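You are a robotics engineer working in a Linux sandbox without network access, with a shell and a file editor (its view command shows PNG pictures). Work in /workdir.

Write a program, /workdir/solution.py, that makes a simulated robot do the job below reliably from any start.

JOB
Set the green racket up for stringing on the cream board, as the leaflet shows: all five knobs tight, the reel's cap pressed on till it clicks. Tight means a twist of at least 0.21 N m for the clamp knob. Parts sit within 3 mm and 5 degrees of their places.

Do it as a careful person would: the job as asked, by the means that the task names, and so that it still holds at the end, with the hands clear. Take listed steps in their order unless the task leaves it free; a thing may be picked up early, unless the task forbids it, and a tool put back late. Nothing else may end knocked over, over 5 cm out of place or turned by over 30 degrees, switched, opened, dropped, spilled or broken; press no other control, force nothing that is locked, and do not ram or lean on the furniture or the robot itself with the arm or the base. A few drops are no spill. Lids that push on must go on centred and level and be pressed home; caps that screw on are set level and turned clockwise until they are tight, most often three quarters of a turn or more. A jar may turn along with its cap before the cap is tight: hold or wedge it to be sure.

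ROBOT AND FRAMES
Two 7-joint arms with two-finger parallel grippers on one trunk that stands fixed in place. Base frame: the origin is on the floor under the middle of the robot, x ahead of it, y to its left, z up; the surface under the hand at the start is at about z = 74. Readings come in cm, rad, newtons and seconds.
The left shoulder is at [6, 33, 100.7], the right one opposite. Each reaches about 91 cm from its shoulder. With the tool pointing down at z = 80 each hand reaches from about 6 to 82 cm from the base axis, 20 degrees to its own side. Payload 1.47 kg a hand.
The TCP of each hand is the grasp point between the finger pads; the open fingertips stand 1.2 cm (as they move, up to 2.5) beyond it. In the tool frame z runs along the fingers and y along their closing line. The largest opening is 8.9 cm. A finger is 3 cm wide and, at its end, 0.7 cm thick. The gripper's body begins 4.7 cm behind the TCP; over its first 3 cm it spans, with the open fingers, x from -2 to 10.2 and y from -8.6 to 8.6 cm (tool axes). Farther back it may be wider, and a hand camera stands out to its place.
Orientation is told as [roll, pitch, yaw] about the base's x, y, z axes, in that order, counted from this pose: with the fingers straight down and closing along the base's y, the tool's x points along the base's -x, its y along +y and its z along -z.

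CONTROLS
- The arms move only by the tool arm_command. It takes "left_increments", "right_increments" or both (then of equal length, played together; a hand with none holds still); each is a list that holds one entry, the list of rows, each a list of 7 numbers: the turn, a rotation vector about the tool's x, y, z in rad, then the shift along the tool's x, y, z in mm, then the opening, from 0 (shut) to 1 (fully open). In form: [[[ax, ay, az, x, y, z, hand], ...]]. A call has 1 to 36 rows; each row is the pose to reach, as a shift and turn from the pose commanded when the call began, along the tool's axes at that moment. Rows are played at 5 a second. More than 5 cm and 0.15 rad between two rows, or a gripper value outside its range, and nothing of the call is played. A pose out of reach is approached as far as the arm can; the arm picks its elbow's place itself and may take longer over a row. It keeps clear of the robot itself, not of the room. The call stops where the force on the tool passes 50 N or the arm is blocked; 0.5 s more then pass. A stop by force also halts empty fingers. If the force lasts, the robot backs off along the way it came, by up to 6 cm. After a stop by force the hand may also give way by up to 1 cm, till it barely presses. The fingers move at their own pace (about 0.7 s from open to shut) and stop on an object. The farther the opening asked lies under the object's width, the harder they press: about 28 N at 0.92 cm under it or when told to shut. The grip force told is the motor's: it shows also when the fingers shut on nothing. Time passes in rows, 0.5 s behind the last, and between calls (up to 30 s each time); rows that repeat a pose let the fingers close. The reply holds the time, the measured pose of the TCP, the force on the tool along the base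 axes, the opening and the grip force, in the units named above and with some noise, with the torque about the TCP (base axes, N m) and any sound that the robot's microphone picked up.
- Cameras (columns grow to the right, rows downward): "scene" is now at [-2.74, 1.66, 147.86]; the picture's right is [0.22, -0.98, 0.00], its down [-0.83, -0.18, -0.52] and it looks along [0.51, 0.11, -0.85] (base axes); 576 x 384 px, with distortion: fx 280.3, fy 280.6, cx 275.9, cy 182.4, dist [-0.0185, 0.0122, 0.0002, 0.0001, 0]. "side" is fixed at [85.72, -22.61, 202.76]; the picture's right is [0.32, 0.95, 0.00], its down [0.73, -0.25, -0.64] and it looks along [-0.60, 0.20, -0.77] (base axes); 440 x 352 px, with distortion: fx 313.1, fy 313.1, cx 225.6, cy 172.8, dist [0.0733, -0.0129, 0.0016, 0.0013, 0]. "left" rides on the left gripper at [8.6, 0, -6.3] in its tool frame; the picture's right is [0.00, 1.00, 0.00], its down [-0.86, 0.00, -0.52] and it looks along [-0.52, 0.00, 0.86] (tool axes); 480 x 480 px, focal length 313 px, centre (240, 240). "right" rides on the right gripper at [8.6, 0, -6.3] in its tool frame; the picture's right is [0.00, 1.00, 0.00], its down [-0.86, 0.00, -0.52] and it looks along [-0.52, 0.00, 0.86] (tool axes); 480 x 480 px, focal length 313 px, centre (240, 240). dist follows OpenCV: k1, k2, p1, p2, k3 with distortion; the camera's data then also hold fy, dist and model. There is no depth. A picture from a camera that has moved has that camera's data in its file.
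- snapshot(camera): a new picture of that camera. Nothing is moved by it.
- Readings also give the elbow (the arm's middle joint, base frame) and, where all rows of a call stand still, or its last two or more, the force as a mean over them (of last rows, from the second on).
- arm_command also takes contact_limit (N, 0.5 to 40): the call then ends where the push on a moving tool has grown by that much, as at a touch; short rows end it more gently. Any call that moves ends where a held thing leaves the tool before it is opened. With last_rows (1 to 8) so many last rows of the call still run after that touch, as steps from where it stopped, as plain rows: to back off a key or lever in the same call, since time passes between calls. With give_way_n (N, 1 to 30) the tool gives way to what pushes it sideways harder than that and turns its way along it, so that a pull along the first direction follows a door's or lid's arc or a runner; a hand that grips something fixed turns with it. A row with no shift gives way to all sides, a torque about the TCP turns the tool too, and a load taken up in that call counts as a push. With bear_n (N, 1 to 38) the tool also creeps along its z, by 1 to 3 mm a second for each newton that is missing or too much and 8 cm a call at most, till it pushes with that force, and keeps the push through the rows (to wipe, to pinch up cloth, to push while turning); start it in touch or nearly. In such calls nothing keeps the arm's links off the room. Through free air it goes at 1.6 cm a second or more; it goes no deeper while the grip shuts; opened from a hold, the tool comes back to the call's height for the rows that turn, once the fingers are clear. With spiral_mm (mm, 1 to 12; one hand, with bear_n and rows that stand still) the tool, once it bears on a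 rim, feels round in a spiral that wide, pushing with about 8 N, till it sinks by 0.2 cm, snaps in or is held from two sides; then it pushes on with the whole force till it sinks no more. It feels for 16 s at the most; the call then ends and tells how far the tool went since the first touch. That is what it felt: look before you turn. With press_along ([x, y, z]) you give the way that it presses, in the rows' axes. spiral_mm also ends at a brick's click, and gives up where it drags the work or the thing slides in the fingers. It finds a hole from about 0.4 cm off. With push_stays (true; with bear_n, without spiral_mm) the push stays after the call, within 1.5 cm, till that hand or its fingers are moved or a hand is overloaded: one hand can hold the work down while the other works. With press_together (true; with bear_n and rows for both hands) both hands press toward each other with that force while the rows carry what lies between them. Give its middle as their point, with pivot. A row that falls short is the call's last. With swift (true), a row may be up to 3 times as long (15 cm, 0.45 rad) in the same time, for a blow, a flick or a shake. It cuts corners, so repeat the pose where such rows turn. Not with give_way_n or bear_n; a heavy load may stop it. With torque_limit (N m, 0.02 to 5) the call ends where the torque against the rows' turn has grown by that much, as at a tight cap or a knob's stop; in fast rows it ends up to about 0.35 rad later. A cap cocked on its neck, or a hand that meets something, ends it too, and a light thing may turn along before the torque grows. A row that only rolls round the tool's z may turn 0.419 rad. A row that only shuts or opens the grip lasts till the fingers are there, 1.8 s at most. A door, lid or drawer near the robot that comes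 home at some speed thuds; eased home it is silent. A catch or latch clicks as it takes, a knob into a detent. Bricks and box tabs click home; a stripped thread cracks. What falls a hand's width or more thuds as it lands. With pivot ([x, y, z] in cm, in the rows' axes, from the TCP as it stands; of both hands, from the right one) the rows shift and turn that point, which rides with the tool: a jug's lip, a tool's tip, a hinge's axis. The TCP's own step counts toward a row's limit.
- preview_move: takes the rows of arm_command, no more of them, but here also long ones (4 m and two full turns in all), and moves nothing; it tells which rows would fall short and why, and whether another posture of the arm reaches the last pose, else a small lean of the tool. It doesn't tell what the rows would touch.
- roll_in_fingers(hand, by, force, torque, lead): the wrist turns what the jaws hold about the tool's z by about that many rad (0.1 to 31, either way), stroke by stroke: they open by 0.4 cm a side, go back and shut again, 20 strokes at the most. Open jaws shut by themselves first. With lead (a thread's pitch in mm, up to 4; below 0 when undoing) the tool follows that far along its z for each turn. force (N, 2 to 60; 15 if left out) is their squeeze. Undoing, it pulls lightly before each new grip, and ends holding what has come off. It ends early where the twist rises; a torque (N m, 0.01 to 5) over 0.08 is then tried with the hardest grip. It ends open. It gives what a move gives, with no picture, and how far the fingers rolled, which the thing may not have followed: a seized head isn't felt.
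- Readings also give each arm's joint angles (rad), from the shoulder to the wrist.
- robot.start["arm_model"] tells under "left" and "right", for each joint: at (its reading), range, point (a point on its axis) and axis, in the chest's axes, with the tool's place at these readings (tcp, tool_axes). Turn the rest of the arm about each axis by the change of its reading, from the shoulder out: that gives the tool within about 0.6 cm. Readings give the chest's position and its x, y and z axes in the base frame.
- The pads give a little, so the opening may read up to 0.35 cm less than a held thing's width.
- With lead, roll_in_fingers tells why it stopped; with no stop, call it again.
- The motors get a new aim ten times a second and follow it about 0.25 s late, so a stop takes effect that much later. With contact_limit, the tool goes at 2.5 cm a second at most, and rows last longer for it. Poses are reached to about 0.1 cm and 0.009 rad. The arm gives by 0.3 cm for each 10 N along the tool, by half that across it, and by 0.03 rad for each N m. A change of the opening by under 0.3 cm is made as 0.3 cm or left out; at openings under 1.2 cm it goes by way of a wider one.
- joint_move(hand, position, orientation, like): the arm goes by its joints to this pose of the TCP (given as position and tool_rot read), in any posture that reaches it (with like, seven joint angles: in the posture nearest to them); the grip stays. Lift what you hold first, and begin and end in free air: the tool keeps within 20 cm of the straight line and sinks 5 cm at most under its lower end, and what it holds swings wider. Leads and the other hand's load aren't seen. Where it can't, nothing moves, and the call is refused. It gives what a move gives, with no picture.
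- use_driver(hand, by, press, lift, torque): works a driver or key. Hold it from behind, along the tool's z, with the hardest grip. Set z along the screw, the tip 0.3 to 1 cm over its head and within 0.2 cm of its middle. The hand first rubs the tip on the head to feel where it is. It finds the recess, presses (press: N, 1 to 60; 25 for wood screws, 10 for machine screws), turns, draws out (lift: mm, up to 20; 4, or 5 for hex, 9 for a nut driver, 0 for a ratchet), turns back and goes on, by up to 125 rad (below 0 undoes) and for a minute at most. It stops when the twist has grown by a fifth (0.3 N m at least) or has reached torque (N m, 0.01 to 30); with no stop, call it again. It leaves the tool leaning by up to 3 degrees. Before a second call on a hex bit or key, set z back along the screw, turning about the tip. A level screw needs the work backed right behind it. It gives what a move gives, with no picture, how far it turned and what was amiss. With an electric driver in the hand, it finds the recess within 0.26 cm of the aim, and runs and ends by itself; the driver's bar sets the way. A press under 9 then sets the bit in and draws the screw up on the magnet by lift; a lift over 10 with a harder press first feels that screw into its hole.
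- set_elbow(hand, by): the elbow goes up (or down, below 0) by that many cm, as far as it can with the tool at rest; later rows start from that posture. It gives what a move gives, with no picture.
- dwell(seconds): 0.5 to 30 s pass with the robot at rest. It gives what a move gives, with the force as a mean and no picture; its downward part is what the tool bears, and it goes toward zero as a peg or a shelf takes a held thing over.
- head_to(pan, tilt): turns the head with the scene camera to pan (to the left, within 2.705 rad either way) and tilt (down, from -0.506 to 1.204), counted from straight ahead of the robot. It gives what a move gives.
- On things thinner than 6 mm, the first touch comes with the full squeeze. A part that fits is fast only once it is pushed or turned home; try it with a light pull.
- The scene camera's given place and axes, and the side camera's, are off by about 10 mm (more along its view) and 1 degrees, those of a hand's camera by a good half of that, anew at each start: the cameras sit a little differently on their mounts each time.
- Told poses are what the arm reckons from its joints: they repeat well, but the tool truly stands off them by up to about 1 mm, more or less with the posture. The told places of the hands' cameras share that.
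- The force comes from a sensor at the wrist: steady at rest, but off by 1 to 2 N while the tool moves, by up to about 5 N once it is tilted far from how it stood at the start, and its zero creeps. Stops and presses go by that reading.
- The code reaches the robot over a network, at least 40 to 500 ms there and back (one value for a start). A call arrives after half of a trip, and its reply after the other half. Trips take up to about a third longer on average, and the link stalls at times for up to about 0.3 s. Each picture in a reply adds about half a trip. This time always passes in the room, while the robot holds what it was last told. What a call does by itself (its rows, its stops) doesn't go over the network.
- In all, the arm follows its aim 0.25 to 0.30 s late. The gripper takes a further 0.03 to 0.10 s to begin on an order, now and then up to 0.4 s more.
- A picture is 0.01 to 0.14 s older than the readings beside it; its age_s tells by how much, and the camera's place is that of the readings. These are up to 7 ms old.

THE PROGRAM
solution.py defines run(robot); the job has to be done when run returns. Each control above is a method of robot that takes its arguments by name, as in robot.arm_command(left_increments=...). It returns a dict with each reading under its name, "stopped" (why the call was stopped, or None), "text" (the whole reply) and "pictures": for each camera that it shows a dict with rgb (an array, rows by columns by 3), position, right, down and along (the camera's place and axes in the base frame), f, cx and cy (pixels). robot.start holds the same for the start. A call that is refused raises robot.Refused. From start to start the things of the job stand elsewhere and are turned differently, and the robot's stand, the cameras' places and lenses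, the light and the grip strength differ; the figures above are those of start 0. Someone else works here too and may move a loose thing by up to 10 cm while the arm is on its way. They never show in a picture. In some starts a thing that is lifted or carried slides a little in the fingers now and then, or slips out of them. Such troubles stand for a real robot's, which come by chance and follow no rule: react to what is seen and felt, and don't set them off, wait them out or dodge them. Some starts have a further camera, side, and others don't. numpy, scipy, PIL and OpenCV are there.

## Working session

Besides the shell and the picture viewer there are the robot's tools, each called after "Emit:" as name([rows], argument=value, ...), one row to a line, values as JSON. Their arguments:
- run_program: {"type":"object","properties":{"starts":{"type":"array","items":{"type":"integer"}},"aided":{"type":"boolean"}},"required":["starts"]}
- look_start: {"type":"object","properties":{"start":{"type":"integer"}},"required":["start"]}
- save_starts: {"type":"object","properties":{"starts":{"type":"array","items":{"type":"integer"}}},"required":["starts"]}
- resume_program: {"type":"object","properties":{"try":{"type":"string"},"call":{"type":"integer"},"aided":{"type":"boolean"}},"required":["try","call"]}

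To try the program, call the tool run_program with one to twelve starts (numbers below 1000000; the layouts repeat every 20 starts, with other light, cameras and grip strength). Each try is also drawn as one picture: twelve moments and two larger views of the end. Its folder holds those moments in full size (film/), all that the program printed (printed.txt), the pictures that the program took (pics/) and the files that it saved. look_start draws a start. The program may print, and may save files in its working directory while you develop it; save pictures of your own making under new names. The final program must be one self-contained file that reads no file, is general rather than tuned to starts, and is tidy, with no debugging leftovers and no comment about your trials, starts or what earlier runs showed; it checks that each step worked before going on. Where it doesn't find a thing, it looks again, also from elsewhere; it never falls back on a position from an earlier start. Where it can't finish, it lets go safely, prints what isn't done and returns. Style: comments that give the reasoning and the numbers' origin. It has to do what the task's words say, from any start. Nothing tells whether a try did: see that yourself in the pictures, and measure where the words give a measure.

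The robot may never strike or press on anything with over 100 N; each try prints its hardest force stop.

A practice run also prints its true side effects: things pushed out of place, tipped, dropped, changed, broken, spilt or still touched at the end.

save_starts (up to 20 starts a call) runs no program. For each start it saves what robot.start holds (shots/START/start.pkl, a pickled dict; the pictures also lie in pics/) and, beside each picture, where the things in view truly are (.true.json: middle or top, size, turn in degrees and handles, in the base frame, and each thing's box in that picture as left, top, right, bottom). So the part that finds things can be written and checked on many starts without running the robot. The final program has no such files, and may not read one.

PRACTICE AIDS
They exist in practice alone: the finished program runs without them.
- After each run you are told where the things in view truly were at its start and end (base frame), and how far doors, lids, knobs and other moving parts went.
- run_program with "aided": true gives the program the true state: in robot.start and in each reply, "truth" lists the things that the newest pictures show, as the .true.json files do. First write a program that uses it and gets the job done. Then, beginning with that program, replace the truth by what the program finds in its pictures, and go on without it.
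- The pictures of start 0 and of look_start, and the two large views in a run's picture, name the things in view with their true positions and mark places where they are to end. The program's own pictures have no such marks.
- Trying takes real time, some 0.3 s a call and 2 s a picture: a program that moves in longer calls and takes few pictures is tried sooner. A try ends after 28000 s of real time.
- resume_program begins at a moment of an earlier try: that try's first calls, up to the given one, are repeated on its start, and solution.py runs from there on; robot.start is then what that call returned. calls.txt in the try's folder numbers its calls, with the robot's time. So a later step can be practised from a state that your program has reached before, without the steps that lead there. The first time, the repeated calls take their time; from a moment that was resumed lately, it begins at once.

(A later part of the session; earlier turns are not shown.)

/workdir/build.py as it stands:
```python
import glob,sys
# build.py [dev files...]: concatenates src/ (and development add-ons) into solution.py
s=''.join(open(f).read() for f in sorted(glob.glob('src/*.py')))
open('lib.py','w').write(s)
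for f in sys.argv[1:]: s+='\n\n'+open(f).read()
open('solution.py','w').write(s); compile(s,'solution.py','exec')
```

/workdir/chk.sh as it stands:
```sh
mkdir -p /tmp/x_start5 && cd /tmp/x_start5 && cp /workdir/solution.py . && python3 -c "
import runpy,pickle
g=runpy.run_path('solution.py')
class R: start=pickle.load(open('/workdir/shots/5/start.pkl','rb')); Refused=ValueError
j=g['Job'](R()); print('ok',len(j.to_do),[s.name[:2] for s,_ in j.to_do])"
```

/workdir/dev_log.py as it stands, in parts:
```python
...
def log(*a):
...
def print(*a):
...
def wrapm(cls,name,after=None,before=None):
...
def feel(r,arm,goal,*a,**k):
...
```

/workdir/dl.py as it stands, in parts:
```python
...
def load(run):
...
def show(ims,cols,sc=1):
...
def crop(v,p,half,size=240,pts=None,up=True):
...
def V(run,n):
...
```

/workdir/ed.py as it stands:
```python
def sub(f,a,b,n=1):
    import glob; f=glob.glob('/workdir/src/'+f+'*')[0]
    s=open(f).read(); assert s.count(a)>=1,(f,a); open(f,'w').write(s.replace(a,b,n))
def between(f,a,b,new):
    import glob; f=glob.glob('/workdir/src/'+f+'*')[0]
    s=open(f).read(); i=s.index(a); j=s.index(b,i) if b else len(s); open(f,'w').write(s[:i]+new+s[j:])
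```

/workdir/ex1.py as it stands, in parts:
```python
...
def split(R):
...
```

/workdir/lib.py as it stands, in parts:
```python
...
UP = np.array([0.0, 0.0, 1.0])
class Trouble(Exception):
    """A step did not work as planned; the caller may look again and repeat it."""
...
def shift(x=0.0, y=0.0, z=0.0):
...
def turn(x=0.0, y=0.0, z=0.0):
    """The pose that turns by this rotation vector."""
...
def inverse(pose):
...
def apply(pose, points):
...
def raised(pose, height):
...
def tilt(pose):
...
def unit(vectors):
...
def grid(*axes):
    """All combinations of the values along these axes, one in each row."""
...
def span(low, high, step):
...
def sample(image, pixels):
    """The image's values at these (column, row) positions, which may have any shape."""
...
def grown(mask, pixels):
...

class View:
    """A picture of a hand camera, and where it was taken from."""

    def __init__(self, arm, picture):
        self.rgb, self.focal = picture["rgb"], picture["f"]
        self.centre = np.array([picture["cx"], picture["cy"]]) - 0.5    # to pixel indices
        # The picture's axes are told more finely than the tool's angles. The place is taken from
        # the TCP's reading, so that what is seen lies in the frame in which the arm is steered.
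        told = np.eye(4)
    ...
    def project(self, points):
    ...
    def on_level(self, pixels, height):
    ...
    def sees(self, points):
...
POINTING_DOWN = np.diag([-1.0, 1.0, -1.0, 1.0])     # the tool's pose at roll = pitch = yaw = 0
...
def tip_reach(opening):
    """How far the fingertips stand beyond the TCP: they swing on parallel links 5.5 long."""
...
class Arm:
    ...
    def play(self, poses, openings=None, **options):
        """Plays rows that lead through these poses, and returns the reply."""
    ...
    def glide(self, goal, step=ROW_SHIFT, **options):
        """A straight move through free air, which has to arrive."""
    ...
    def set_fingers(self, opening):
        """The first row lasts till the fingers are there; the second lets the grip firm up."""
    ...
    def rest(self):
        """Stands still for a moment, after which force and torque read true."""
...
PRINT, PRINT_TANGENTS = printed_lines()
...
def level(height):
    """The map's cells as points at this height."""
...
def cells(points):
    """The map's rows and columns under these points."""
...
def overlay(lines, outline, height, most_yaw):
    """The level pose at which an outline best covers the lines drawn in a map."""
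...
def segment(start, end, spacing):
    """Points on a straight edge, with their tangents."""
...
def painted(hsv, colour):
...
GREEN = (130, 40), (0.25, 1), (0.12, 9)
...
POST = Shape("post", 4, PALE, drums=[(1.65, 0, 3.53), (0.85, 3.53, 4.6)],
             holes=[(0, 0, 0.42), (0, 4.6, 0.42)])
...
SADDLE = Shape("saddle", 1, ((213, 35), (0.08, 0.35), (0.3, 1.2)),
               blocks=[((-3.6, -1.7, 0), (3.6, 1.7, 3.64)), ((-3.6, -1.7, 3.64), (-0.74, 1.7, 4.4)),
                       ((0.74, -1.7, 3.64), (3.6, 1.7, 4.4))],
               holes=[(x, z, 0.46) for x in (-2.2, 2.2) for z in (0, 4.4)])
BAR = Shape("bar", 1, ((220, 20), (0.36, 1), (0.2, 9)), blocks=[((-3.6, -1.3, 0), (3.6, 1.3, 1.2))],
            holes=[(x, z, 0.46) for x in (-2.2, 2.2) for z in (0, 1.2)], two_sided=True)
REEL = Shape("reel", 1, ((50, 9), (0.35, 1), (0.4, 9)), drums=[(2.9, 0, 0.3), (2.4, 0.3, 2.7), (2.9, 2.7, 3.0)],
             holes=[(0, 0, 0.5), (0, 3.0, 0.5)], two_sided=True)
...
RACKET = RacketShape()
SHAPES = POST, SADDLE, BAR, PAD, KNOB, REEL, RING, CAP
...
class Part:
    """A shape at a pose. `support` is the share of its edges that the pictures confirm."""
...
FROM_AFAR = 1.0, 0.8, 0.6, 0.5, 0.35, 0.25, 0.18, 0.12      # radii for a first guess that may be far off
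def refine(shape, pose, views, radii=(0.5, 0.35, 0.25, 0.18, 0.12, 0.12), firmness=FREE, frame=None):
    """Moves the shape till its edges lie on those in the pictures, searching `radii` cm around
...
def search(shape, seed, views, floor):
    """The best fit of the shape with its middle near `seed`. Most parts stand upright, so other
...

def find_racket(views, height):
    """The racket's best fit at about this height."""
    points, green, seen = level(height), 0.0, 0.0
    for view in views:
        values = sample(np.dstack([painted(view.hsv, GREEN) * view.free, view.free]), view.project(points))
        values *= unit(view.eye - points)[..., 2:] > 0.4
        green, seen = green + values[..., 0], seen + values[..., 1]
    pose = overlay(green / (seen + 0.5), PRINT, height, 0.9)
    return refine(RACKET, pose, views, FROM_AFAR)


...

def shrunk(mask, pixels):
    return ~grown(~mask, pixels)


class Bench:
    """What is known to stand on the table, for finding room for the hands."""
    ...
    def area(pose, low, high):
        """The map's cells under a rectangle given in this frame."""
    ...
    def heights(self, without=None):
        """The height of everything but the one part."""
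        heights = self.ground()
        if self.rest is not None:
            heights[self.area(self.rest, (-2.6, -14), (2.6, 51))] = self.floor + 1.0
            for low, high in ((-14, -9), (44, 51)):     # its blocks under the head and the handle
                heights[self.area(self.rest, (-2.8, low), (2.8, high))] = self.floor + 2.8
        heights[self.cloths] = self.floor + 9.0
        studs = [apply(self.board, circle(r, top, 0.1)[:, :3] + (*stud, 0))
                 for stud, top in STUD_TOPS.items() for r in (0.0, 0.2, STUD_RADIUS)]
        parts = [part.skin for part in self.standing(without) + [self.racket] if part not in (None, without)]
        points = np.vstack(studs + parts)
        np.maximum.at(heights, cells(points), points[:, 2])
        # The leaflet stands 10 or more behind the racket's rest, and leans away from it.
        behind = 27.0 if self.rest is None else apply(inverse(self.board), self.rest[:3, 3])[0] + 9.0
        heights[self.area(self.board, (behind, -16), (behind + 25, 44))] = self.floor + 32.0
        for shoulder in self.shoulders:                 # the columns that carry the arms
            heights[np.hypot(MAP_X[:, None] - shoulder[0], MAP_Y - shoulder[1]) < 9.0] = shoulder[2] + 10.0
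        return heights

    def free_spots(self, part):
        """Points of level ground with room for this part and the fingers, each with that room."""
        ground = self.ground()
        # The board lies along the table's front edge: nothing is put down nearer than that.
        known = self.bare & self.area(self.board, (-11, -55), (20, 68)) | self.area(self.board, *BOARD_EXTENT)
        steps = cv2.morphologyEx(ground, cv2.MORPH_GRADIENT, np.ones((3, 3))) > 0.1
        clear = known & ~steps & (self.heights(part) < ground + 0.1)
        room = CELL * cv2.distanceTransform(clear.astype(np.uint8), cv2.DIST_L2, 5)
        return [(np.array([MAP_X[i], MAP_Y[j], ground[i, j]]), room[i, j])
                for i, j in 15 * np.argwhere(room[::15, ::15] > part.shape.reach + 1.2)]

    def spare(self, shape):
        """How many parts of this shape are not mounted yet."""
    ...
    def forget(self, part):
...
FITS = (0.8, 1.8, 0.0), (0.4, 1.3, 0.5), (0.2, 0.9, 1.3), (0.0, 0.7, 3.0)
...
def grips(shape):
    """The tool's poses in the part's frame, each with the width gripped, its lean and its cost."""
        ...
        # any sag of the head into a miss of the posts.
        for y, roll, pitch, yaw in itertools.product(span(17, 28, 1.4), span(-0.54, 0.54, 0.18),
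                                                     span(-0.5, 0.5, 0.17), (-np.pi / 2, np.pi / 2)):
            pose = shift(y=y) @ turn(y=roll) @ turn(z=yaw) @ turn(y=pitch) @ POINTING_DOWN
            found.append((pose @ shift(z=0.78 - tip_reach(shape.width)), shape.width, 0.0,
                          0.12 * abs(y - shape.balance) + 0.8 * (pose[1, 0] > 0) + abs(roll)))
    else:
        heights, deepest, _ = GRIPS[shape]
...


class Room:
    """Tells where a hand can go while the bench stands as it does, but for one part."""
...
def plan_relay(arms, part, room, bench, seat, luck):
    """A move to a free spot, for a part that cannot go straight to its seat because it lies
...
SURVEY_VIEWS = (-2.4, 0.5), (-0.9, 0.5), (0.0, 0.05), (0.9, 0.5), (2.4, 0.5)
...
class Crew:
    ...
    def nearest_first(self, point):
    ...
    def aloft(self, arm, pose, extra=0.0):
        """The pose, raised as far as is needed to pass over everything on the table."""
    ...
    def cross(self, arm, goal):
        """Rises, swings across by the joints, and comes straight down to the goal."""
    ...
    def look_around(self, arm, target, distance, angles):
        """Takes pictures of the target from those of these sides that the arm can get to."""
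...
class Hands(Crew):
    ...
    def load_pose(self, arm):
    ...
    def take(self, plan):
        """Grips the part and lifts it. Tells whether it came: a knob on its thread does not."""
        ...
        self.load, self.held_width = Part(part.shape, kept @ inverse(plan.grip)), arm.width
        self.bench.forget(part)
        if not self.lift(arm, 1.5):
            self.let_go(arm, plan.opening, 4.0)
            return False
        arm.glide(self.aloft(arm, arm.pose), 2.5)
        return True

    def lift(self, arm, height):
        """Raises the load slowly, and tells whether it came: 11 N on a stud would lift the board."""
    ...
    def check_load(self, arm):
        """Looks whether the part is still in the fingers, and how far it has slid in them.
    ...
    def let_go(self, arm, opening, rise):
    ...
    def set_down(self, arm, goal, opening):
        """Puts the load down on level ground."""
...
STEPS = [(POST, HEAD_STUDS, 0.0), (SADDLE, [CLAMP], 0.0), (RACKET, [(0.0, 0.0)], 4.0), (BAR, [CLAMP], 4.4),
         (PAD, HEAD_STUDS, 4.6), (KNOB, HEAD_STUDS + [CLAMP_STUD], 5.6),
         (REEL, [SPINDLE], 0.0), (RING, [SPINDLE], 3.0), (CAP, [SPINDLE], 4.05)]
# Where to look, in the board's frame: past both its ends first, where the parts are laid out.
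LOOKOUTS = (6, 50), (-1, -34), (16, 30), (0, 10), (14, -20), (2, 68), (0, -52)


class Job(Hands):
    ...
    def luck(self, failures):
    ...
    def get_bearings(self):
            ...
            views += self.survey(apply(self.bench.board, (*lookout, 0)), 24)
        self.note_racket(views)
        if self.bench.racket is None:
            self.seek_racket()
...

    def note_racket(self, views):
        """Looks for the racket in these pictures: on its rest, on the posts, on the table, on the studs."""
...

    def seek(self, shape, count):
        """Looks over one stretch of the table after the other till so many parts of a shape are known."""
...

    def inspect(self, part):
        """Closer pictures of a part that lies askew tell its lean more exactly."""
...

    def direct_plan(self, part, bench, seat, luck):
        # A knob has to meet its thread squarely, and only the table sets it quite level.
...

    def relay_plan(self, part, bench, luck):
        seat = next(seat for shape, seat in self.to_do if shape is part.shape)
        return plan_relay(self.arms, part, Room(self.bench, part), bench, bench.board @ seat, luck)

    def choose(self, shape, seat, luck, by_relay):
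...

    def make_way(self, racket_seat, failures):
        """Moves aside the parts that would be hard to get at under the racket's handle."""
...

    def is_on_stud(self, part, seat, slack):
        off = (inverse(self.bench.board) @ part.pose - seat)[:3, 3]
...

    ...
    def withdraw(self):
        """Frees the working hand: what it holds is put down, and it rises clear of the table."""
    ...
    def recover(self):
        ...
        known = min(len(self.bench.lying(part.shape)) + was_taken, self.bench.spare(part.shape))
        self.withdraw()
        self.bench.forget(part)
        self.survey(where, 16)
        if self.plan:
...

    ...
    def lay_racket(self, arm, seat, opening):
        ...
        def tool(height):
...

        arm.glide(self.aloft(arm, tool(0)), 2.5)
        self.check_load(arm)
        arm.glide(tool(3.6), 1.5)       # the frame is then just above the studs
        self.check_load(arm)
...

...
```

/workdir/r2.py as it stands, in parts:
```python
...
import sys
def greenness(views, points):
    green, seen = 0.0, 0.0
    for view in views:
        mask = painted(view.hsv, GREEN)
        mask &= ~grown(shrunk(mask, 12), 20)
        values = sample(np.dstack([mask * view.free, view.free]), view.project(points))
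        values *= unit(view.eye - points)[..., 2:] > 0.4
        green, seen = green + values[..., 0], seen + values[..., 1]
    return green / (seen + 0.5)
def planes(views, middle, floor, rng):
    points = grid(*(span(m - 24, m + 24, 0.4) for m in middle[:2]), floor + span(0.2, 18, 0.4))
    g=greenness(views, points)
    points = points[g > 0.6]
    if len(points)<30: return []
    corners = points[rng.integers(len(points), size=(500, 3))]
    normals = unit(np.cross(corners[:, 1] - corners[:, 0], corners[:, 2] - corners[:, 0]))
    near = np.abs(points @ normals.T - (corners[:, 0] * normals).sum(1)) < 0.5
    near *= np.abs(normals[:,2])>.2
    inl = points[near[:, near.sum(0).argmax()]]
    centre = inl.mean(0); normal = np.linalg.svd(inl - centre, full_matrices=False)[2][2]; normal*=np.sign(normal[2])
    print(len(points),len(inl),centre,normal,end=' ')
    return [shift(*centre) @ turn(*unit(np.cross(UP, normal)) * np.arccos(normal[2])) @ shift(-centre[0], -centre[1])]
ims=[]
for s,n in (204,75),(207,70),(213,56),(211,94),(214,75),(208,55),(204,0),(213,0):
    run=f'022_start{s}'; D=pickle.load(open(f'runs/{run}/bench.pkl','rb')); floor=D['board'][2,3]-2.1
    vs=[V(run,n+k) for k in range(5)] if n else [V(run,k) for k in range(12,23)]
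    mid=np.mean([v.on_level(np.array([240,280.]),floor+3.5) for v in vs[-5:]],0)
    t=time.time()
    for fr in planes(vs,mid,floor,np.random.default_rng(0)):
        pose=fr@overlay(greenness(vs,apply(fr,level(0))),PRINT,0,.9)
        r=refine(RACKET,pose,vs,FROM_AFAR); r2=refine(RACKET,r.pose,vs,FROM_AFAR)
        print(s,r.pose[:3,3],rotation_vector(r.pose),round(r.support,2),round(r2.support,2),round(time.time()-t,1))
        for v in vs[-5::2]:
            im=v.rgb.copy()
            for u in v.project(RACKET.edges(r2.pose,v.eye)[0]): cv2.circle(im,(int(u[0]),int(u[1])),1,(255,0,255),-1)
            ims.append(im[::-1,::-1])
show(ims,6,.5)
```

View /workdir/v/a.png

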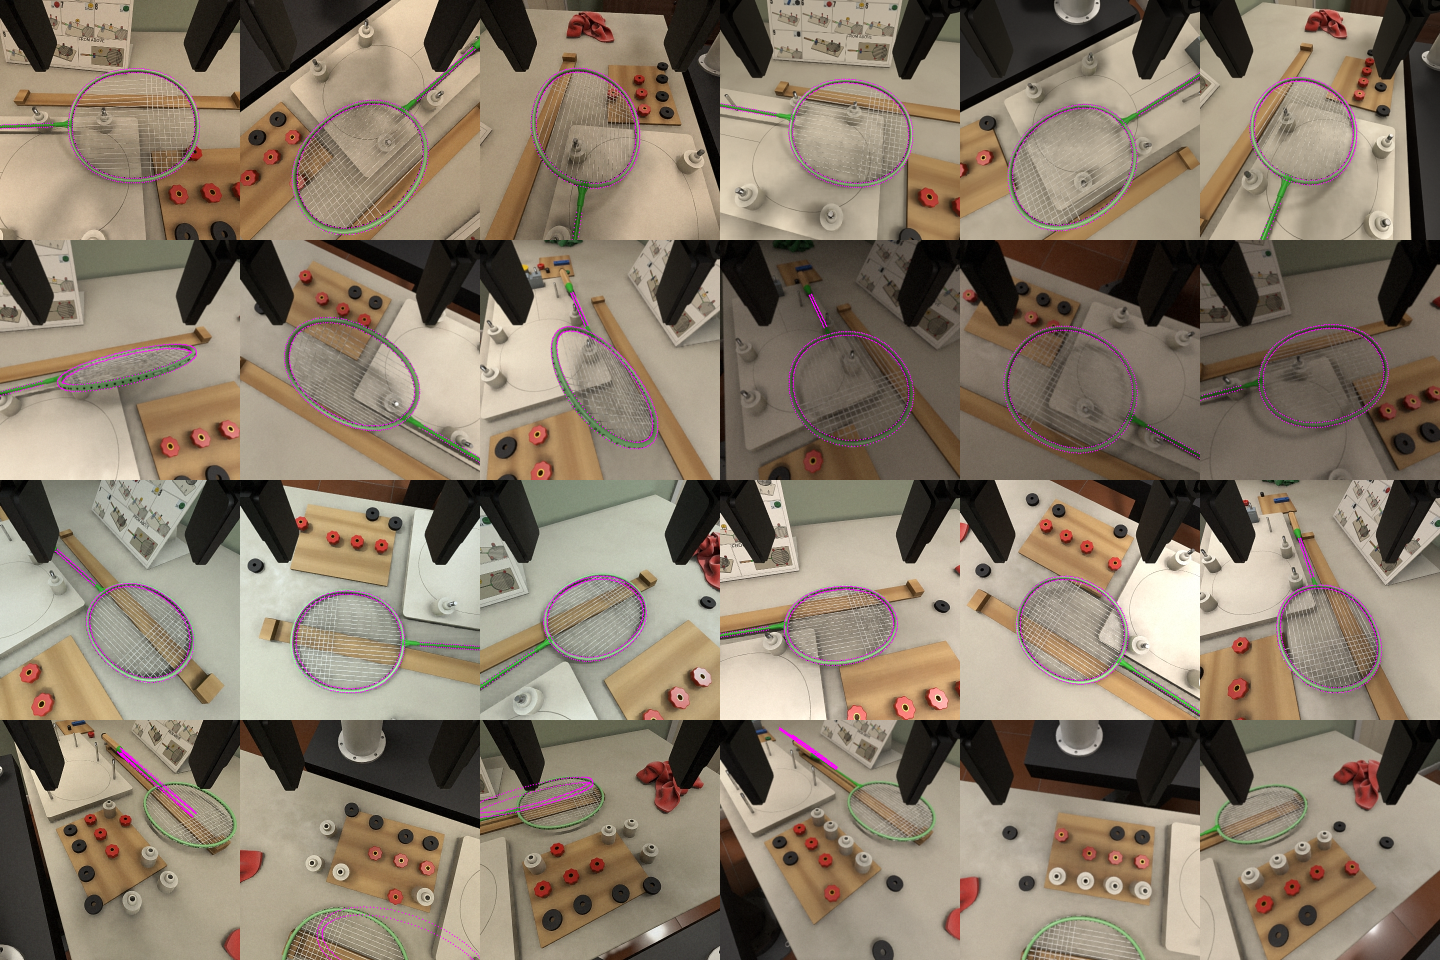

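```bash
cd /workdir; export OMP_NUM_THREADS=1; cat > e7.py <<'E'
from ed import *
between('45','def find_racket(',None,'''def greenness(views, points):
    """The share of the pictures in which each point is green, not counting patches as wide as a cloth."""
    green, seen = 0.0, 0.0
    for view in views:
        mask = painted(view.hsv, GREEN)
        mask &= ~grown(shrunk(mask, 12), 20)
        values = sample(np.dstack([mask * view.free, view.free]), view.project(points))
        values *= unit(view.eye - points)[..., 2:] > 0.4
        green, seen = green + values[..., 0], seen + values[..., 1]
    return green / (seen + 0.5)


def racket_planes(views, middle, floor):
    """Frames in whose level the racket may lie: that of its rest, then the plane that holds the
    most green near `middle` (a dropped racket comes to lie askew), then those of the posts and the table."""
    yield shift(z=floor + 3.15)
    points = grid(*(span(at - 24, at + 24, 0.4) for at in middle[:2]), floor + span(0.2, 18, 0.4))
    points = points[greenness(views, points) > 0.6]
    if len(points) > 100:
        first, second, third = np.random.default_rng(0).choice(points, (3, 500))
        normals = unit(np.cross(second - first, third - first))
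        near = (np.abs(points @ normals.T - (first * normals).sum(1)) < 0.5) & (np.abs(normals[:, 2]) > 0.2)
        points = points[near[:, near.sum(0).argmax()]]
        if len(points) > 50:
            centre, normal = points.mean(0), np.linalg.eigh(np.cov(points.T))[1][:, 0]
            normal *= np.sign(normal[2])
            yield shift(*centre) @ turn(*unit(np.cross(UP, normal)) * np.arccos(normal[2])) @ shift(*-centre[:2])
    yield shift(z=floor + 6.1)
    yield shift(z=floor + 1.0)


def find_racket(views, middle, floor):
    """The racket, or None if these pictures do not show it."""
    best = None
    for plane in racket_planes(views, middle, floor):
        pose = plane @ overlay(greenness(views, apply(plane, level(0))), PRINT, 0, 0.9)
        racket = refine(RACKET, pose, views, FROM_AFAR)
        racket.merit = racket.support * greenness(views, apply(racket.pose, PRINT)).mean()
        if racket.merit > (best.merit if best else LEAST_RACKET_MERIT):
            best = racket
        if racket.merit > 0.5:
            break
    return best
''')
sub('15','''class View:''','''def shrunk(mask, pixels):
    return ~grown(~mask, pixels)


class View:''')
sub('50','''def shrunk(mask, pixels):
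    return ~grown(~mask, pixels)


''','')
sub('45','LEAST_RACKET_MERIT','0.25')
E
python3 e7.py; python3 build.py; cat > r3.py <<'E'
from dl import *
import sys,re
cases=[(f'022_start{s}',range(n,n+5)) for s,n in ((204,75),(207,70),(213,56),(211,94),(214,75),(208,55))]
for run in sorted(glob.glob('runs/020*')+glob.glob('runs/022*')+glob.glob('runs/019*'))[::1]:
    L=[l for l in open(run+'/log.txt') if ' survey ' in l][1]; ns=eval(re.findall(r'\[[\d, ]+\]',L)[-1] if 0 else re.search(r'\] (\[[\d, ]+\])',L).group(1))
    cases.append((run[5:],range(ns[0]-6,ns[-1]+1)))
for run,ns in cases[int(sys.argv[1])::2]:
    D=pickle.load(open(f'runs/{run}/bench.pkl','rb')); floor=D['board'][2,3]-2.1
    vs=[V(run,n) for n in ns]
    for v in vs: v.camera=v.tool@D['arms'][v.d['side']=='right'][1]
    mid=np.mean([v.on_level(np.array([240,280.]),floor+3.5) for v in vs[-5:]],0); out=[]
    for plane in racket_planes(vs,mid,floor):
        r=refine(RACKET,plane @ overlay(greenness(vs, apply(plane, level(0))), PRINT, 0, 0.9),vs,FROM_AFAR); g=greenness(vs, apply(r.pose, PRINT)).mean()
        out.append(f'z{r.pose[2,3]-floor:.1f} t{tilt(r.pose):.2f} s{r.support:.2f} g{g:.2f}')
    print(run,len(vs),' | '.join(out),flush=True)
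E
python3 r3.py 0 > o1.txt & python3 r3.py 1 > o2.txt; wait; cat o1.txt o2.txt
```

```text
022_start204 5 z3.1 t0.01 s0.39 g0.33 | z7.6 t0.48 s0.76 g0.88 | z5.8 t0.04 s0.37 g0.33 | z1.0 t0.02 s0.40 g0.25
022_start213 5 z2.7 t0.04 s0.17 g0.17 | z8.6 t0.76 s0.71 g0.83 | z6.0 t0.01 s0.22 g0.25 | z1.1 t0.01 s0.25 g0.23
022_start214 5 z1.8 t0.03 s0.56 g0.50 | z0.8 t0.03 s0.61 g0.68 | z5.9 t0.05 s0.26 g0.18 | z0.7 t0.03 s0.61 g0.68
019_start0 11 z3.1 t0.00 s0.73 g0.77 | z2.3 t0.81 s0.47 g0.26 | z6.1 t0.05 s0.26 g0.18 | z0.9 t0.01 s0.42 g0.29
019_start11 11 z3.0 t0.00 s0.67 g0.63 | z9.6 t0.73 s0.17 g0.11 | z5.8 t0.05 s0.28 g0.28 | z1.0 t0.02 s0.39 g0.31
019_start2 11 z3.1 t0.00 s0.71 g0.77 | z-26.4 t0.79 s0.37 g0.12 | z6.0 t0.05 s0.24 g0.17 | z1.0 t0.02 s0.40 g0.29
020_start101 11 z3.1 t0.00 s0.77 g0.78 | z13.5 t0.76 s0.30 g0.19 | z6.1 t0.02 s0.25 g0.19 | z0.9 t0.02 s0.38 g0.30
020_start106 11 z3.0 t0.00 s0.75 g0.76 | z5.5 t0.78 s0.49 g0.31 | z6.1 t0.07 s0.28 g0.18 | z1.1 t0.03 s0.44 g0.34
020_start113 11 z3.0 t0.00 s0.74 g0.80 | z1.8 t0.73 s0.55 g0.32 | z6.1 t0.04 s0.25 g0.18 | z1.0 t0.02 s0.43 g0.35
020_start115 11 z3.1 t0.00 s0.79 g0.75 | z-7.3 t0.73 s0.34 g0.20 | z6.2 t0.04 s0.29 g0.13 | z0.9 t0.00 s0.47 g0.24
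020_start117 11 z3.0 t0.00 s0.72 g0.76 | z-1.4 t0.74 s0.37 g0.20 | z6.1 t0.02 s0.28 g0.21 | z0.9 t0.02 s0.42 g0.26
020_start119 11 z3.0 t0.00 s0.70 g0.83 | z1.8 t0.74 s0.22 g0.11 | z6.0 t0.03 s0.25 g0.19 | z1.1 t0.01 s0.40 g0.38
022_start207 11 z3.1 t0.00 s0.66 g0.77 | z10.5 t0.88 s0.40 g0.42 | z6.1 t0.01 s0.22 g0.19 | z0.9 t0.01 s0.40 g0.25
022_start211 11 z3.1 t0.00 s0.65 g0.73 | z3.4 t0.72 s0.25 g0.13 | z6.0 t0.03 s0.26 g0.17 | z1.0 t0.03 s0.38 g0.33
022_start214 11 z3.1 t0.00 s0.75 g0.71 | z1.8 t0.69 s0.59 g0.28 | z6.1 t0.03 s0.29 g0.18 | z1.1 t0.02 s0.44 g0.33
022_start207 5 z3.2 t0.01 s0.41 g0.34 | z6.5 t0.38 s0.72 g0.88 | z5.7 t0.06 s0.38 g0.35 | z1.4 t0.04 s0.41 g0.26
022_start211 5 z3.2 t0.01 s0.36 g0.26 | z7.7 t0.11 s0.69 g0.88 | z6.6 t0.04 s0.46 g0.53 | z1.2 t0.01 s0.32 g0.23
022_start208 5 z2.5 t0.13 s0.69 g0.86 | z2.4 t0.18 s0.69 g0.89 | z5.6 t0.03 s0.27 g0.21 | z1.2 t0.09 s0.56 g0.53
019_start10 11 z3.1 t0.00 s0.68 g0.82 | z3.1 t0.00 s0.68 g0.82 | z5.9 t0.02 s0.25 g0.15 | z0.9 t0.01 s0.35 g0.27
019_start12 11 z3.1 t0.00 s0.75 g0.80 | z2.3 t0.76 s0.44 g0.24 | z6.1 t0.04 s0.25 g0.16 | z0.9 t0.01 s0.42 g0.29
019_start3 11 z3.1 t0.00 s0.71 g0.77 | z2.6 t0.78 s0.52 g0.32 | z6.1 t0.05 s0.26 g0.16 | z1.0 t0.01 s0.39 g0.31
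020_start105 11 z3.0 t0.00 s0.77 g0.82 | z1.4 t0.70 s0.59 g0.32 | z5.9 t0.01 s0.28 g0.20 | z1.1 t0.03 s0.45 g0.39
020_start109 11 z3.0 t0.00 s0.77 g0.75 | z1.9 t0.74 s0.58 g0.33 | z6.1 t0.03 s0.33 g0.22 | z1.0 t0.02 s0.47 g0.29
020_start114 11 z3.1 t0.00 s0.79 g0.76 | z9.2 t0.71 s0.34 g0.30 | z5.9 t0.04 s0.35 g0.15 | z1.0 t0.02 s0.44 g0.34
020_start116 11 z3.1 t0.00 s0.80 g0.81 | z1.6 t0.78 s0.57 g0.31 | z5.9 t0.03 s0.29 g0.17 | z0.9 t0.02 s0.46 g0.32
020_start118 11 z3.1 t0.00 s0.76 g0.77 | z2.4 t0.77 s0.62 g0.33 | z6.1 t0.05 s0.29 g0.24 | z1.0 t0.02 s0.47 g0.30
022_start204 11 z3.0 t0.00 s0.78 g0.81 | z9.0 t0.77 s0.39 g0.27 | z6.1 t0.04 s0.30 g0.20 | z1.0 t0.01 s0.44 g0.35
022_start208 11 z3.0 t0.00 s0.78 g0.81 | z-28.6 t0.79 s0.26 g0.16 | z6.1 t0.04 s0.28 g0.18 | z0.9 t0.02 s0.46 g0.32
022_start213 11 z3.1 t0.01 s0.66 g0.77 | z10.8 t0.76 s0.29 g0.35 | z6.0 t0.02 s0.30 g0.20 | z1.0 t0.02 s0.40 g0.28
```

```bash
cd /workdir; export OMP_NUM_THREADS=1; cat > r4.py <<'E'
from dl import *
run='022_start213'; D=pickle.load(open(f'runs/{run}/bench.pkl','rb')); floor=D['board'][2,3]-2.1; R=D['rest'].copy(); R[2,3]=floor
ims=[]
def box(a,b): return np.vstack([segment(p,q,.3)[:,:3] for p,q in itertools.combinations(grid(*zip(a,b)),2) if (p!=q).sum()==1])
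pts=apply(R,np.vstack([box((-2,-14,0),(2,51,.4)),box((-2,-14,0),(2,-9,2.8))]))
for n in range(56,130):
    v=V(run,n); p=apply(R,(0,-9,0))
    if v.sees(p) and np.linalg.norm(v.eye-p)<40 and len(ims)<6 and n%2: ims.append(crop(v,p,8,480,pts))
show(ims,3)
E
python3 r4.py
```

```text
(no output)
```

View /workdir/v/a.png

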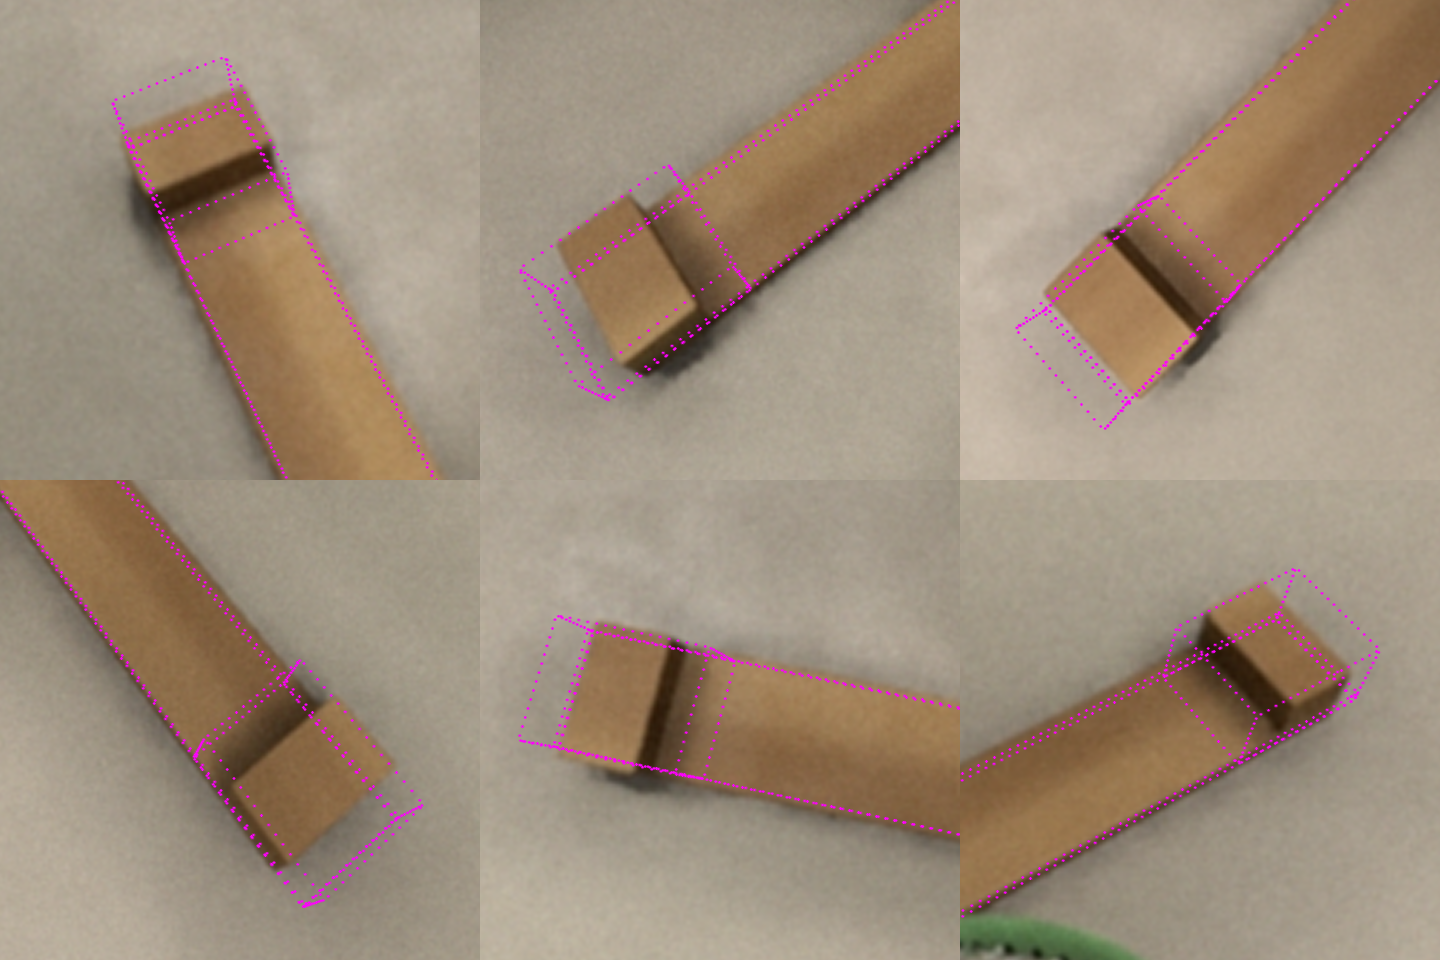

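```bash
cd /workdir; export OMP_NUM_THREADS=1; cat > e8.py <<'E'
from ed import *
sub('45','''    """The racket, or None if these pictures do not show it."""''','''    """The racket, or None. True fits have a merit of 0.41 and more, wrong ones 0.3 at most."""''')
sub('45','(best.merit if best else 0.25)','(best.merit if best else 0.33)')
sub('45','racket.merit > 0.5:','racket.merit > 0.45:')
sub('50','''            heights[self.area(self.rest, (-2.6, -14), (2.6, 51))] = self.floor + 1.0
''','''            heights[self.area(self.rest, (-2.6, -14), (2.6, 51))] = self.floor + 0.45
''')
sub('50','''    def free_spots(self, part):''','''    def way_out(self, part):
        """The shortest shift across the racket after which a part can be lifted without meeting it."""
        if self.racket in (None, part):
            return np.zeros(3)
        skin, racket, covered = part.skin, self.racket.skin, np.zeros_like(self.bare)
        covered[cells(racket[racket[:, 2] > skin[:, 2].max()])] = True
        covered = grown(covered, 3)
        ways = np.outer(sorted(span(-24, 24, 0.4), key=abs), self.racket.pose[:3, 0] * (1, 1, 0))
        return next((way for way in ways if not covered[cells(skin + way)].any()), ways[0])

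    def free_spots(self, part):''')
sub('60','''        for y, roll, pitch, yaw in itertools.product(span(17, 28, 1.4), span(-0.54, 0.54, 0.18),
                                                     span(-0.5, 0.5, 0.17), (-np.pi / 2, np.pi / 2)):
            pose = shift(y=y) @ turn(y=roll) @ turn(z=yaw) @ turn(y=pitch) @ POINTING_DOWN
            found.append((pose @ shift(z=0.78 - tip_reach(shape.width)), shape.width, 0.0,
                          0.12 * abs(y - shape.balance) + 0.8 * (pose[1, 0] > 0) + abs(roll)))
''','''        for y, roll, pitch, yaw, (depth, cost) in itertools.product(
                span(17, 28, 1.4), span(-0.54, 0.54, 0.18), span(-0.5, 0.5, 0.17), (-np.pi / 2, np.pi / 2),
                ((0.78, 0.0), (0.4, 4.0))):     # the shallow grip is for a racket that lies on the table
            pose = shift(y=y) @ turn(y=roll) @ turn(z=yaw) @ turn(y=pitch) @ POINTING_DOWN
            found.append((pose @ shift(z=depth - tip_reach(shape.width)), shape.width, 0.0,
                          cost + 0.12 * abs(y - shape.balance) + 0.8 * (pose[1, 0] > 0) + abs(roll)))
''')
sub('80','''        self.bench.forget(part)
        if not self.lift(arm, 1.5):
            self.let_go(arm, plan.opening, 4.0)
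            return False
        arm.glide(self.aloft(arm, arm.pose), 2.5)
        return True
''','''        way_out = self.bench.way_out(part)
        self.bench.forget(part)
        if way_out.any():
            arm.feel(shift(*way_out) @ raised(arm.pose, 0.4))
        if not self.lift(arm, 1.5):
            self.let_go(arm, plan.opening, 4.0)
            return False
        arm.glide(self.aloft(arm, arm.pose), 1.5, contact_limit=8.0)    # strings can catch on a stud
        return True
''')
between('90','''        self.note_racket(views)
        if self.bench.racket is None:''','''    def seek(self, shape, count):''','''        self.bench.racket = find_racket(views, apply(self.bench.board, RACKET_LOOKOUTS[0]), self.bench.floor)
        if self.bench.racket is None:
            self.seek_racket()
        self.bench.rest = self.bench.racket.pose

    def seek_racket(self, head=None):
        """Looks at the racket's head where it should be, then behind the board and on it."""
        self.bench.racket = None
        for place in ([] if head is None else [head]) + list(apply(self.bench.board, RACKET_LOOKOUTS)):
            for arm in self.nearest_first(place):
                views = self.look_around(arm, place, 33, SURVEY_VIEWS)
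                self.bench.racket = find_racket(views, place, self.bench.floor) if len(views) > 1 else None
                if self.bench.racket:
                    return
        raise Trouble("the racket was not found")

''')
sub('90','''(2, 68), (0, -52)
''','''(2, 68), (0, -52)
RACKET_LOOKOUTS = (20, -28, 1), (0, 0, 4), (20, -10, 1), (10, -15, 2), (32, -20, 0)
''')
sub('90','''    def direct_plan(self''','''    def next_seat(self, shape):
        return next(seat for wanted, seat in self.to_do if wanted is shape)

    def direct_plan(self''')
sub('90','''        seat = next(seat for shape, seat in self.to_do if shape is part.shape)
        return plan_relay(self.arms, part, Room(self.bench, part), bench, bench.board @ seat, luck)
''','''        seat = bench.board @ self.next_seat(part.shape)
        return plan_relay(self.arms, part, Room(self.bench, part), bench, seat, luck)
''')
between('90','''    def make_way(self''','''    def is_on_stud''','''    def is_shut_in(self, part, bench):
        """Whether the racket on this bench covers the part, or its handle leaves little room to take it."""
        if bench.way_out(part).any():
            return True
        x, y, _ = apply(inverse(bench.racket.pose), part.centre)
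        if y < 0 or np.hypot(x, max(y - RACKET.length, 0)) > 9:
            return False
        plan = self.direct_plan(part, bench, self.next_seat(part.shape), self.luck(0))
        return plan is None or plan.opening - plan.width < FITS[1][1] - 0.01

    def make_way(self, racket_seat, failures):
        """Moves aside the parts that would be hard to get at once the racket is on its seat."""
        later = copy.copy(self.bench)
        later.racket = Part(RACKET, self.bench.board @ racket_seat)
        for part in list(self.bench.loose):
            later.loose = self.bench.loose
            if self.is_shut_in(part, later):
                self.inspect(part)
                self.plan = self.relay_plan(part, later, self.luck(failures))
                if self.plan and self.take(self.plan):
                    self.set_down(self.plan.arm, self.plan.goal, self.plan.opening)

''')
sub('90','''        arm.glide(self.aloft(arm, tool(0)), 2.5)
        self.check_load(arm)
''','''        arm.glide(self.aloft(arm, tool(0)), 2.5, contact_limit=8.0)
        self.check_load(arm)
''')
sub('90','''        self.withdraw()
        self.bench.racket = None
        self.seek_racket(''','''        self.withdraw()
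        self.seek_racket(''')
E
python3 e8.py; sed -i "s/^wrapm(Job,'note_racket'.*/_fr=find_racket\ndef find_racket(*a):\n    r=_fr(*a); log('racket',r and (r.pose[:3,3],rotation_vector(r.pose),round(r.support,2),round(r.merit,2))); return r/" dev_log.py; python3 build.py; sed -n 70,100p mock.py; ls benches
```

```text
Hands.take=lambda s,p:(note(s,p),_take(s,p))[1]
Hands.screw_down=lambda s,p,f:(note(s,p,'S'),_screw(s,p,f))[1]
def det(s,*a):
    r=_det(s,*a)
    if r: s.link.robot.notes.append('~')
    return r
Crew.detour=det
if __name__=='__main__':
  for n in map(int,sys.argv[1:]):
    r,j=setup(n); t0=time.process_time()
    try: j.work(); j.plan=None
    except Trouble as t: r.notes.append(f'STOP {t}')
    j.clear_hands()
    print(n,f'{r.t:.0f}s cpu{time.process_time()-t0:.0f}',' '.join(dict.fromkeys(x for x in r.notes if len(x)>14)),'|',' '.join(x for x in r.notes if len(x)<=14),flush=True)
0.pkl
1.pkl
10.pkl
11.pkl
14.pkl
15.pkl
16.pkl
19.pkl
2.pkl
3.pkl
4.pkl
5.pkl
6.pkl
7.pkl
8.pkl
9.pkl
```

```bash
cd /workdir; export OMP_NUM_THREADS=1; cp runs/019_start12/bench.pkl benches/12.pkl; cp runs/022_start213/bench.pkl benches/13.pkl; cp runs/020_start117/bench.pkl benches/17.pkl; cp runs/020_start118/bench.pkl benches/18.pkl; cp runs/022_start204/bench.pkl benches/4.pkl; (timeout 560 python3 mock.py 4 13 0 1 2 3 5 6 7 8 > o1.txt 2>&1 & timeout 560 python3 mock.py 9 10 11 12 14 15 16 17 18 19 > o2.txt 2>&1; wait); cut -c1-330 o1.txt o2.txt
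```

```text
4 1624s cpu75  | poL0.7 poL0.7 poL1.1 poL1.2 saL0.5 re>L0.0 raL0.0 baL0.2 paL0.0 paL0.0 paL0.0 paL0.0 knL0.0 SL0.0/5.5 knL0.0 SL0.0/5.5 knL0.0 SL0.5/5.5 knL0.0 SL0.5/5.5 knL0.0 SL0.5/5.5 reL0.2 riL0.0 caL0.9
13 1446s cpu66  | poL0.7 poR0.7 poR0.7 poR0.7 saL0.5 re>L0.0 raL0.0 ~ baL0.2 paL0.0 paL0.0 paR0.0 paR0.0 knL0.7 SL0.0/5.5 knL0.5 SL0.5/5.5 knL0.0 SL0.0/5.5 knL0.0 SL0.5/5.5 knL0.0 SL0.0/5.5 reL0.2 riL0.0 caL1.1
0 1490s cpu77  | poL0.7 poL0.7 poL0.7 po>R3.7 poR0.7 ~ saL0.5 ca>L0.0 raL0.0 ~ baL0.2 paL0.2 paL0.0 paL0.2 paR0.0 knL0.0 SL0.0/5.5 knL0.0 SL0.0/5.5 knL0.0 SL0.0/5.5 knL0.0 SL0.0/5.5 knL0.0 SL0.0/5.5 reL0.2 riL0.0 caL1.3
1 1641s cpu58  | poL2.2 poR1.2 poR0.7 poR0.7 saL3.9 kn>L0.0 ri>L0.0 raL1.8 ~ baL1.7 paL1.0 paR1.0 paR0.0 paR1.9 knL0.0 SL0.5/5.5 knR0.5 SR0.5/1.3 knR0.0 SR0.0/5.5 knR0.0 SR0.0/5.5 knL1.9 SL0.5/5.5 reL0.2 riL0.0 caL2.2
2 1446s cpu57  | poL0.7 poR0.7 poR0.7 poR0.7 saL0.5 ri>L0.0 raL0.0 baL0.2 paL0.0 paL0.2 paR0.0 paL1.5 knL0.0 SL0.0/5.5 knR0.0 SR0.0/5.5 knR0.0 SR0.0/5.5 knR0.0 SR0.0/5.5 knL0.0 SL0.0/5.5 reL0.2 riL0.0 caL1.3
3 1514s cpu62  | poL0.7 poL0.7 poL0.7 poL0.7 saL0.5 ~ re>L0.3 raL0.0 baL0.3 paL0.0 paR0.0 paR0.0 paR2.0 knR0.0 SR0.0/5.5 knR0.0 SR0.0/5.5 knR0.0 SR0.0/5.5 knR0.0 SR0.0/5.5 kn>L1.5 knL0.0 SL0.5/5.5 reL0.2 riL0.2 caL0.9
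5 1599s cpu66  | poR0.7 poR0.7 poR0.7 poR1.7 saL0.9 re>L0.0 ca>L0.0 raR0.0 baL0.2 paL0.0 paL0.3 paR0.0 paR1.5 knR0.0 SR0.0/5.5 knR0.0 SR0.0/5.5 knR0.0 SR0.0/5.5 kn>R2.2 knR0.0 SR0.0/5.5 kn>L3.8 knL0.0 SL0.0/5.5 reL0.2 riL0.9 caL0.9
6 1496s cpu76  | poL0.7 poL0.7 poL0.7 poL1.1 saL0.5 ~ ca>L0.0 raL0.0 ~ baL0.2 paL0.2 paL0.2 paR0.0 paR0.0 knL0.0 SL0.0/5.5 knL0.0 SL0.0/5.5 knL0.0 SL0.5/5.5 knL0.0 SL0.0/5.5 kn>R3.0t0.3 knL0.5 SL0.0/5.5 reL0.2 riL0.0 caL1.1
9 1460s cpu81 unreachable row [ 55.1  32.8 100.7] approach | poL0.7 poL1.2 poL0.7 poL1.2 saL0.5 raL0.0 baL0.2 paL0.2 paL1.9 paL0.0 paR0.0 knL0.0 SL0.0/5.5 knL0.0 SL0.0/5.5 knL0.0 SL0.0/5.5 knL0.0 SL0.0/5.5 kn>R3.3t0.3 knL0.0 SL0.5/5.5 reL0.7 riL0.0 caL0.5
10 1617s cpu79  | poL0.7 poL1.2 poL0.7 poR0.7 saL0.5 kn>L0.0 raL0.0 baL0.2 paL0.0 paL1.0 paL0.0 paL0.0 knL0.0 SL0.5/5.5 knR0.2 SR0.0/5.5 knR0.0 SR0.5/5.5 knR0.0 SR0.0/5.5 knL0.0 ~ SL0.0/5.5 reL0.2 riL0.5 caL1.1
11 1865s cpu101  | poL2.2 poR1.4 poR0.7 poR1.9 saL0.5 re>L0.0 ri>L0.0 raR1.2 baL1.7 paL0.2 paR1.0 paR0.0 paR0.0 knL0.2 SL0.2/2.4 knR0.5 SR0.5/1.8 knR0.0 SR0.0/5.5 knR0.0 SR0.0/5.5 kn>R2.6 ~ knL0.7 SL0.5/5.5 reL0.2 riL0.0 caL1.3
12 1448s cpu54 STOP a cap was not found | poL0.7 poL0.7 poL0.7 poR0.7 saL0.5 re>L0.0 raL0.0 ~ baL0.2 paL0.0 paL0.2 paL0.0 paR0.0 knL0.0 SL0.0/5.5 knL0.0 SL0.0/5.5 knL0.0 SL0.5/5.5 knL0.0 SL0.0/5.5 kn>R1.9 knL0.0 SL0.0/5.5 reL0.2 riL0.2
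14 1544s cpu57  | poR1.9 poR0.9 poR0.7 poR1.9 saL4.1 raR1.2 baL1.9 paL0.0 paR0.3 paR0.0 paR0.0 knL0.8 SL0.5/5.5 knR0.3 SR0.5/2.9 knL1.7 SL0.0/5.5 knR0.0 SR0.0/5.5 knL1.9 SL0.5/5.5 reL0.7 riL1.0 caL0.9
15 1564s cpu72  | poL0.7 poR0.7 poR0.7 po>R5.5t1.6 poL3.4 ~ saL0.5 ca>L4.0t0.3 raL0.0 ~ baL0.2 paL0.0 paL0.5 paR0.0 paL1.5 knL0.0 SL0.5/5.5 knR0.0 SR0.0/5.5 knR0.0 SR0.0/5.5 knR0.0 SR0.0/5.5 kn>L1.0 knL0.0 SL0.0/5.5 reL0.2 riL0.0 caL0.9
16 1573s cpu75  | poL0.7 poL0.7 poL0.7 po>R3.5 poR0.7 ~ saL0.5 ca>L0.0 raL0.0 baL0.2 paL0.0 paL0.2 paR0.0 paR2.0 knL0.0 SL0.0/5.5 knL0.0 SL0.5/5.5 knL0.0 SL0.0/5.5 knL0.2 SL0.5/5.5 knL2.0 SL0.0/5.5 reL0.2 riL0.0 caL1.0
```

```bash
cd /workdir; export OMP_NUM_THREADS=1; cat > e9.py <<'E'
from ed import *
sub('90','''        later = copy.copy(self.bench)
''','''        for shape in SHAPES if not failures else ():    # the racket would also hide them
            with contextlib.suppress(Trouble):
                self.seek(shape, self.bench.spare(shape))
        later = copy.copy(self.bench)
''')
E
python3 e9.py; cat > dev_drop2.py <<'E'
RNG=np.random.default_rng(int(os.getcwd().split('start')[-1])); DROPPED=set()
def drop(self,arm,goal):
    sh=self.load.shape; DROPPED.add(sh.name); a=arm.pose; way=(goal@inverse(self.load.pose)-a)[:3,3]*(1,1,0)*RNG.uniform(.1,1.)
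    n=max(int(np.linalg.norm(way)/3)+1,3); n=min(n,30)
    arm.play([shift(*way*(i+1)/n)@a for i in range(n)],[0.]*(n-1)+[min(self.held_width+1.5,8.9)])
    log('DROP',sh.name,self.load_pose(arm)[:3,3]); arm.rest(); arm.set_fingers(0.)
    raise Trouble(f'a {sh.name} was dropped on purpose')
_lay=Job.lay_racket
def lay(self,arm,seat,o):
    if 'racket' not in DROPPED: drop(self,arm,seat)
    return _lay(self,arm,seat,o)
Job.lay_racket=lay
def trim(r,s,*a): s.to_do=[x for x in s.to_do if x[0] in (POST,SADDLE,RACKET,BAR,REEL)]
wrapm(Job,'__init__',trim)
Job.make_way=lambda *a:None
_ns=Job.next_seat
Job.next_seat=lambda s,shape:next(shift(*studs[0],h) for sh,studs,h in STEPS if sh is shape)
wrapm(Bench,'way_out',lambda r,s,p:r.any() and log('way_out',r))
_persist=Job.persist
Job.persist=lambda self,step,tries,recover:_persist(self,step,min(tries,5),recover)
E
python3 build.py dev_log.py dev_drop2.py && bash chk.sh
```

```text
ok 8 ['po', 'po', 'po', 'po', 'sa', 'ra', 'ba', 're']
```

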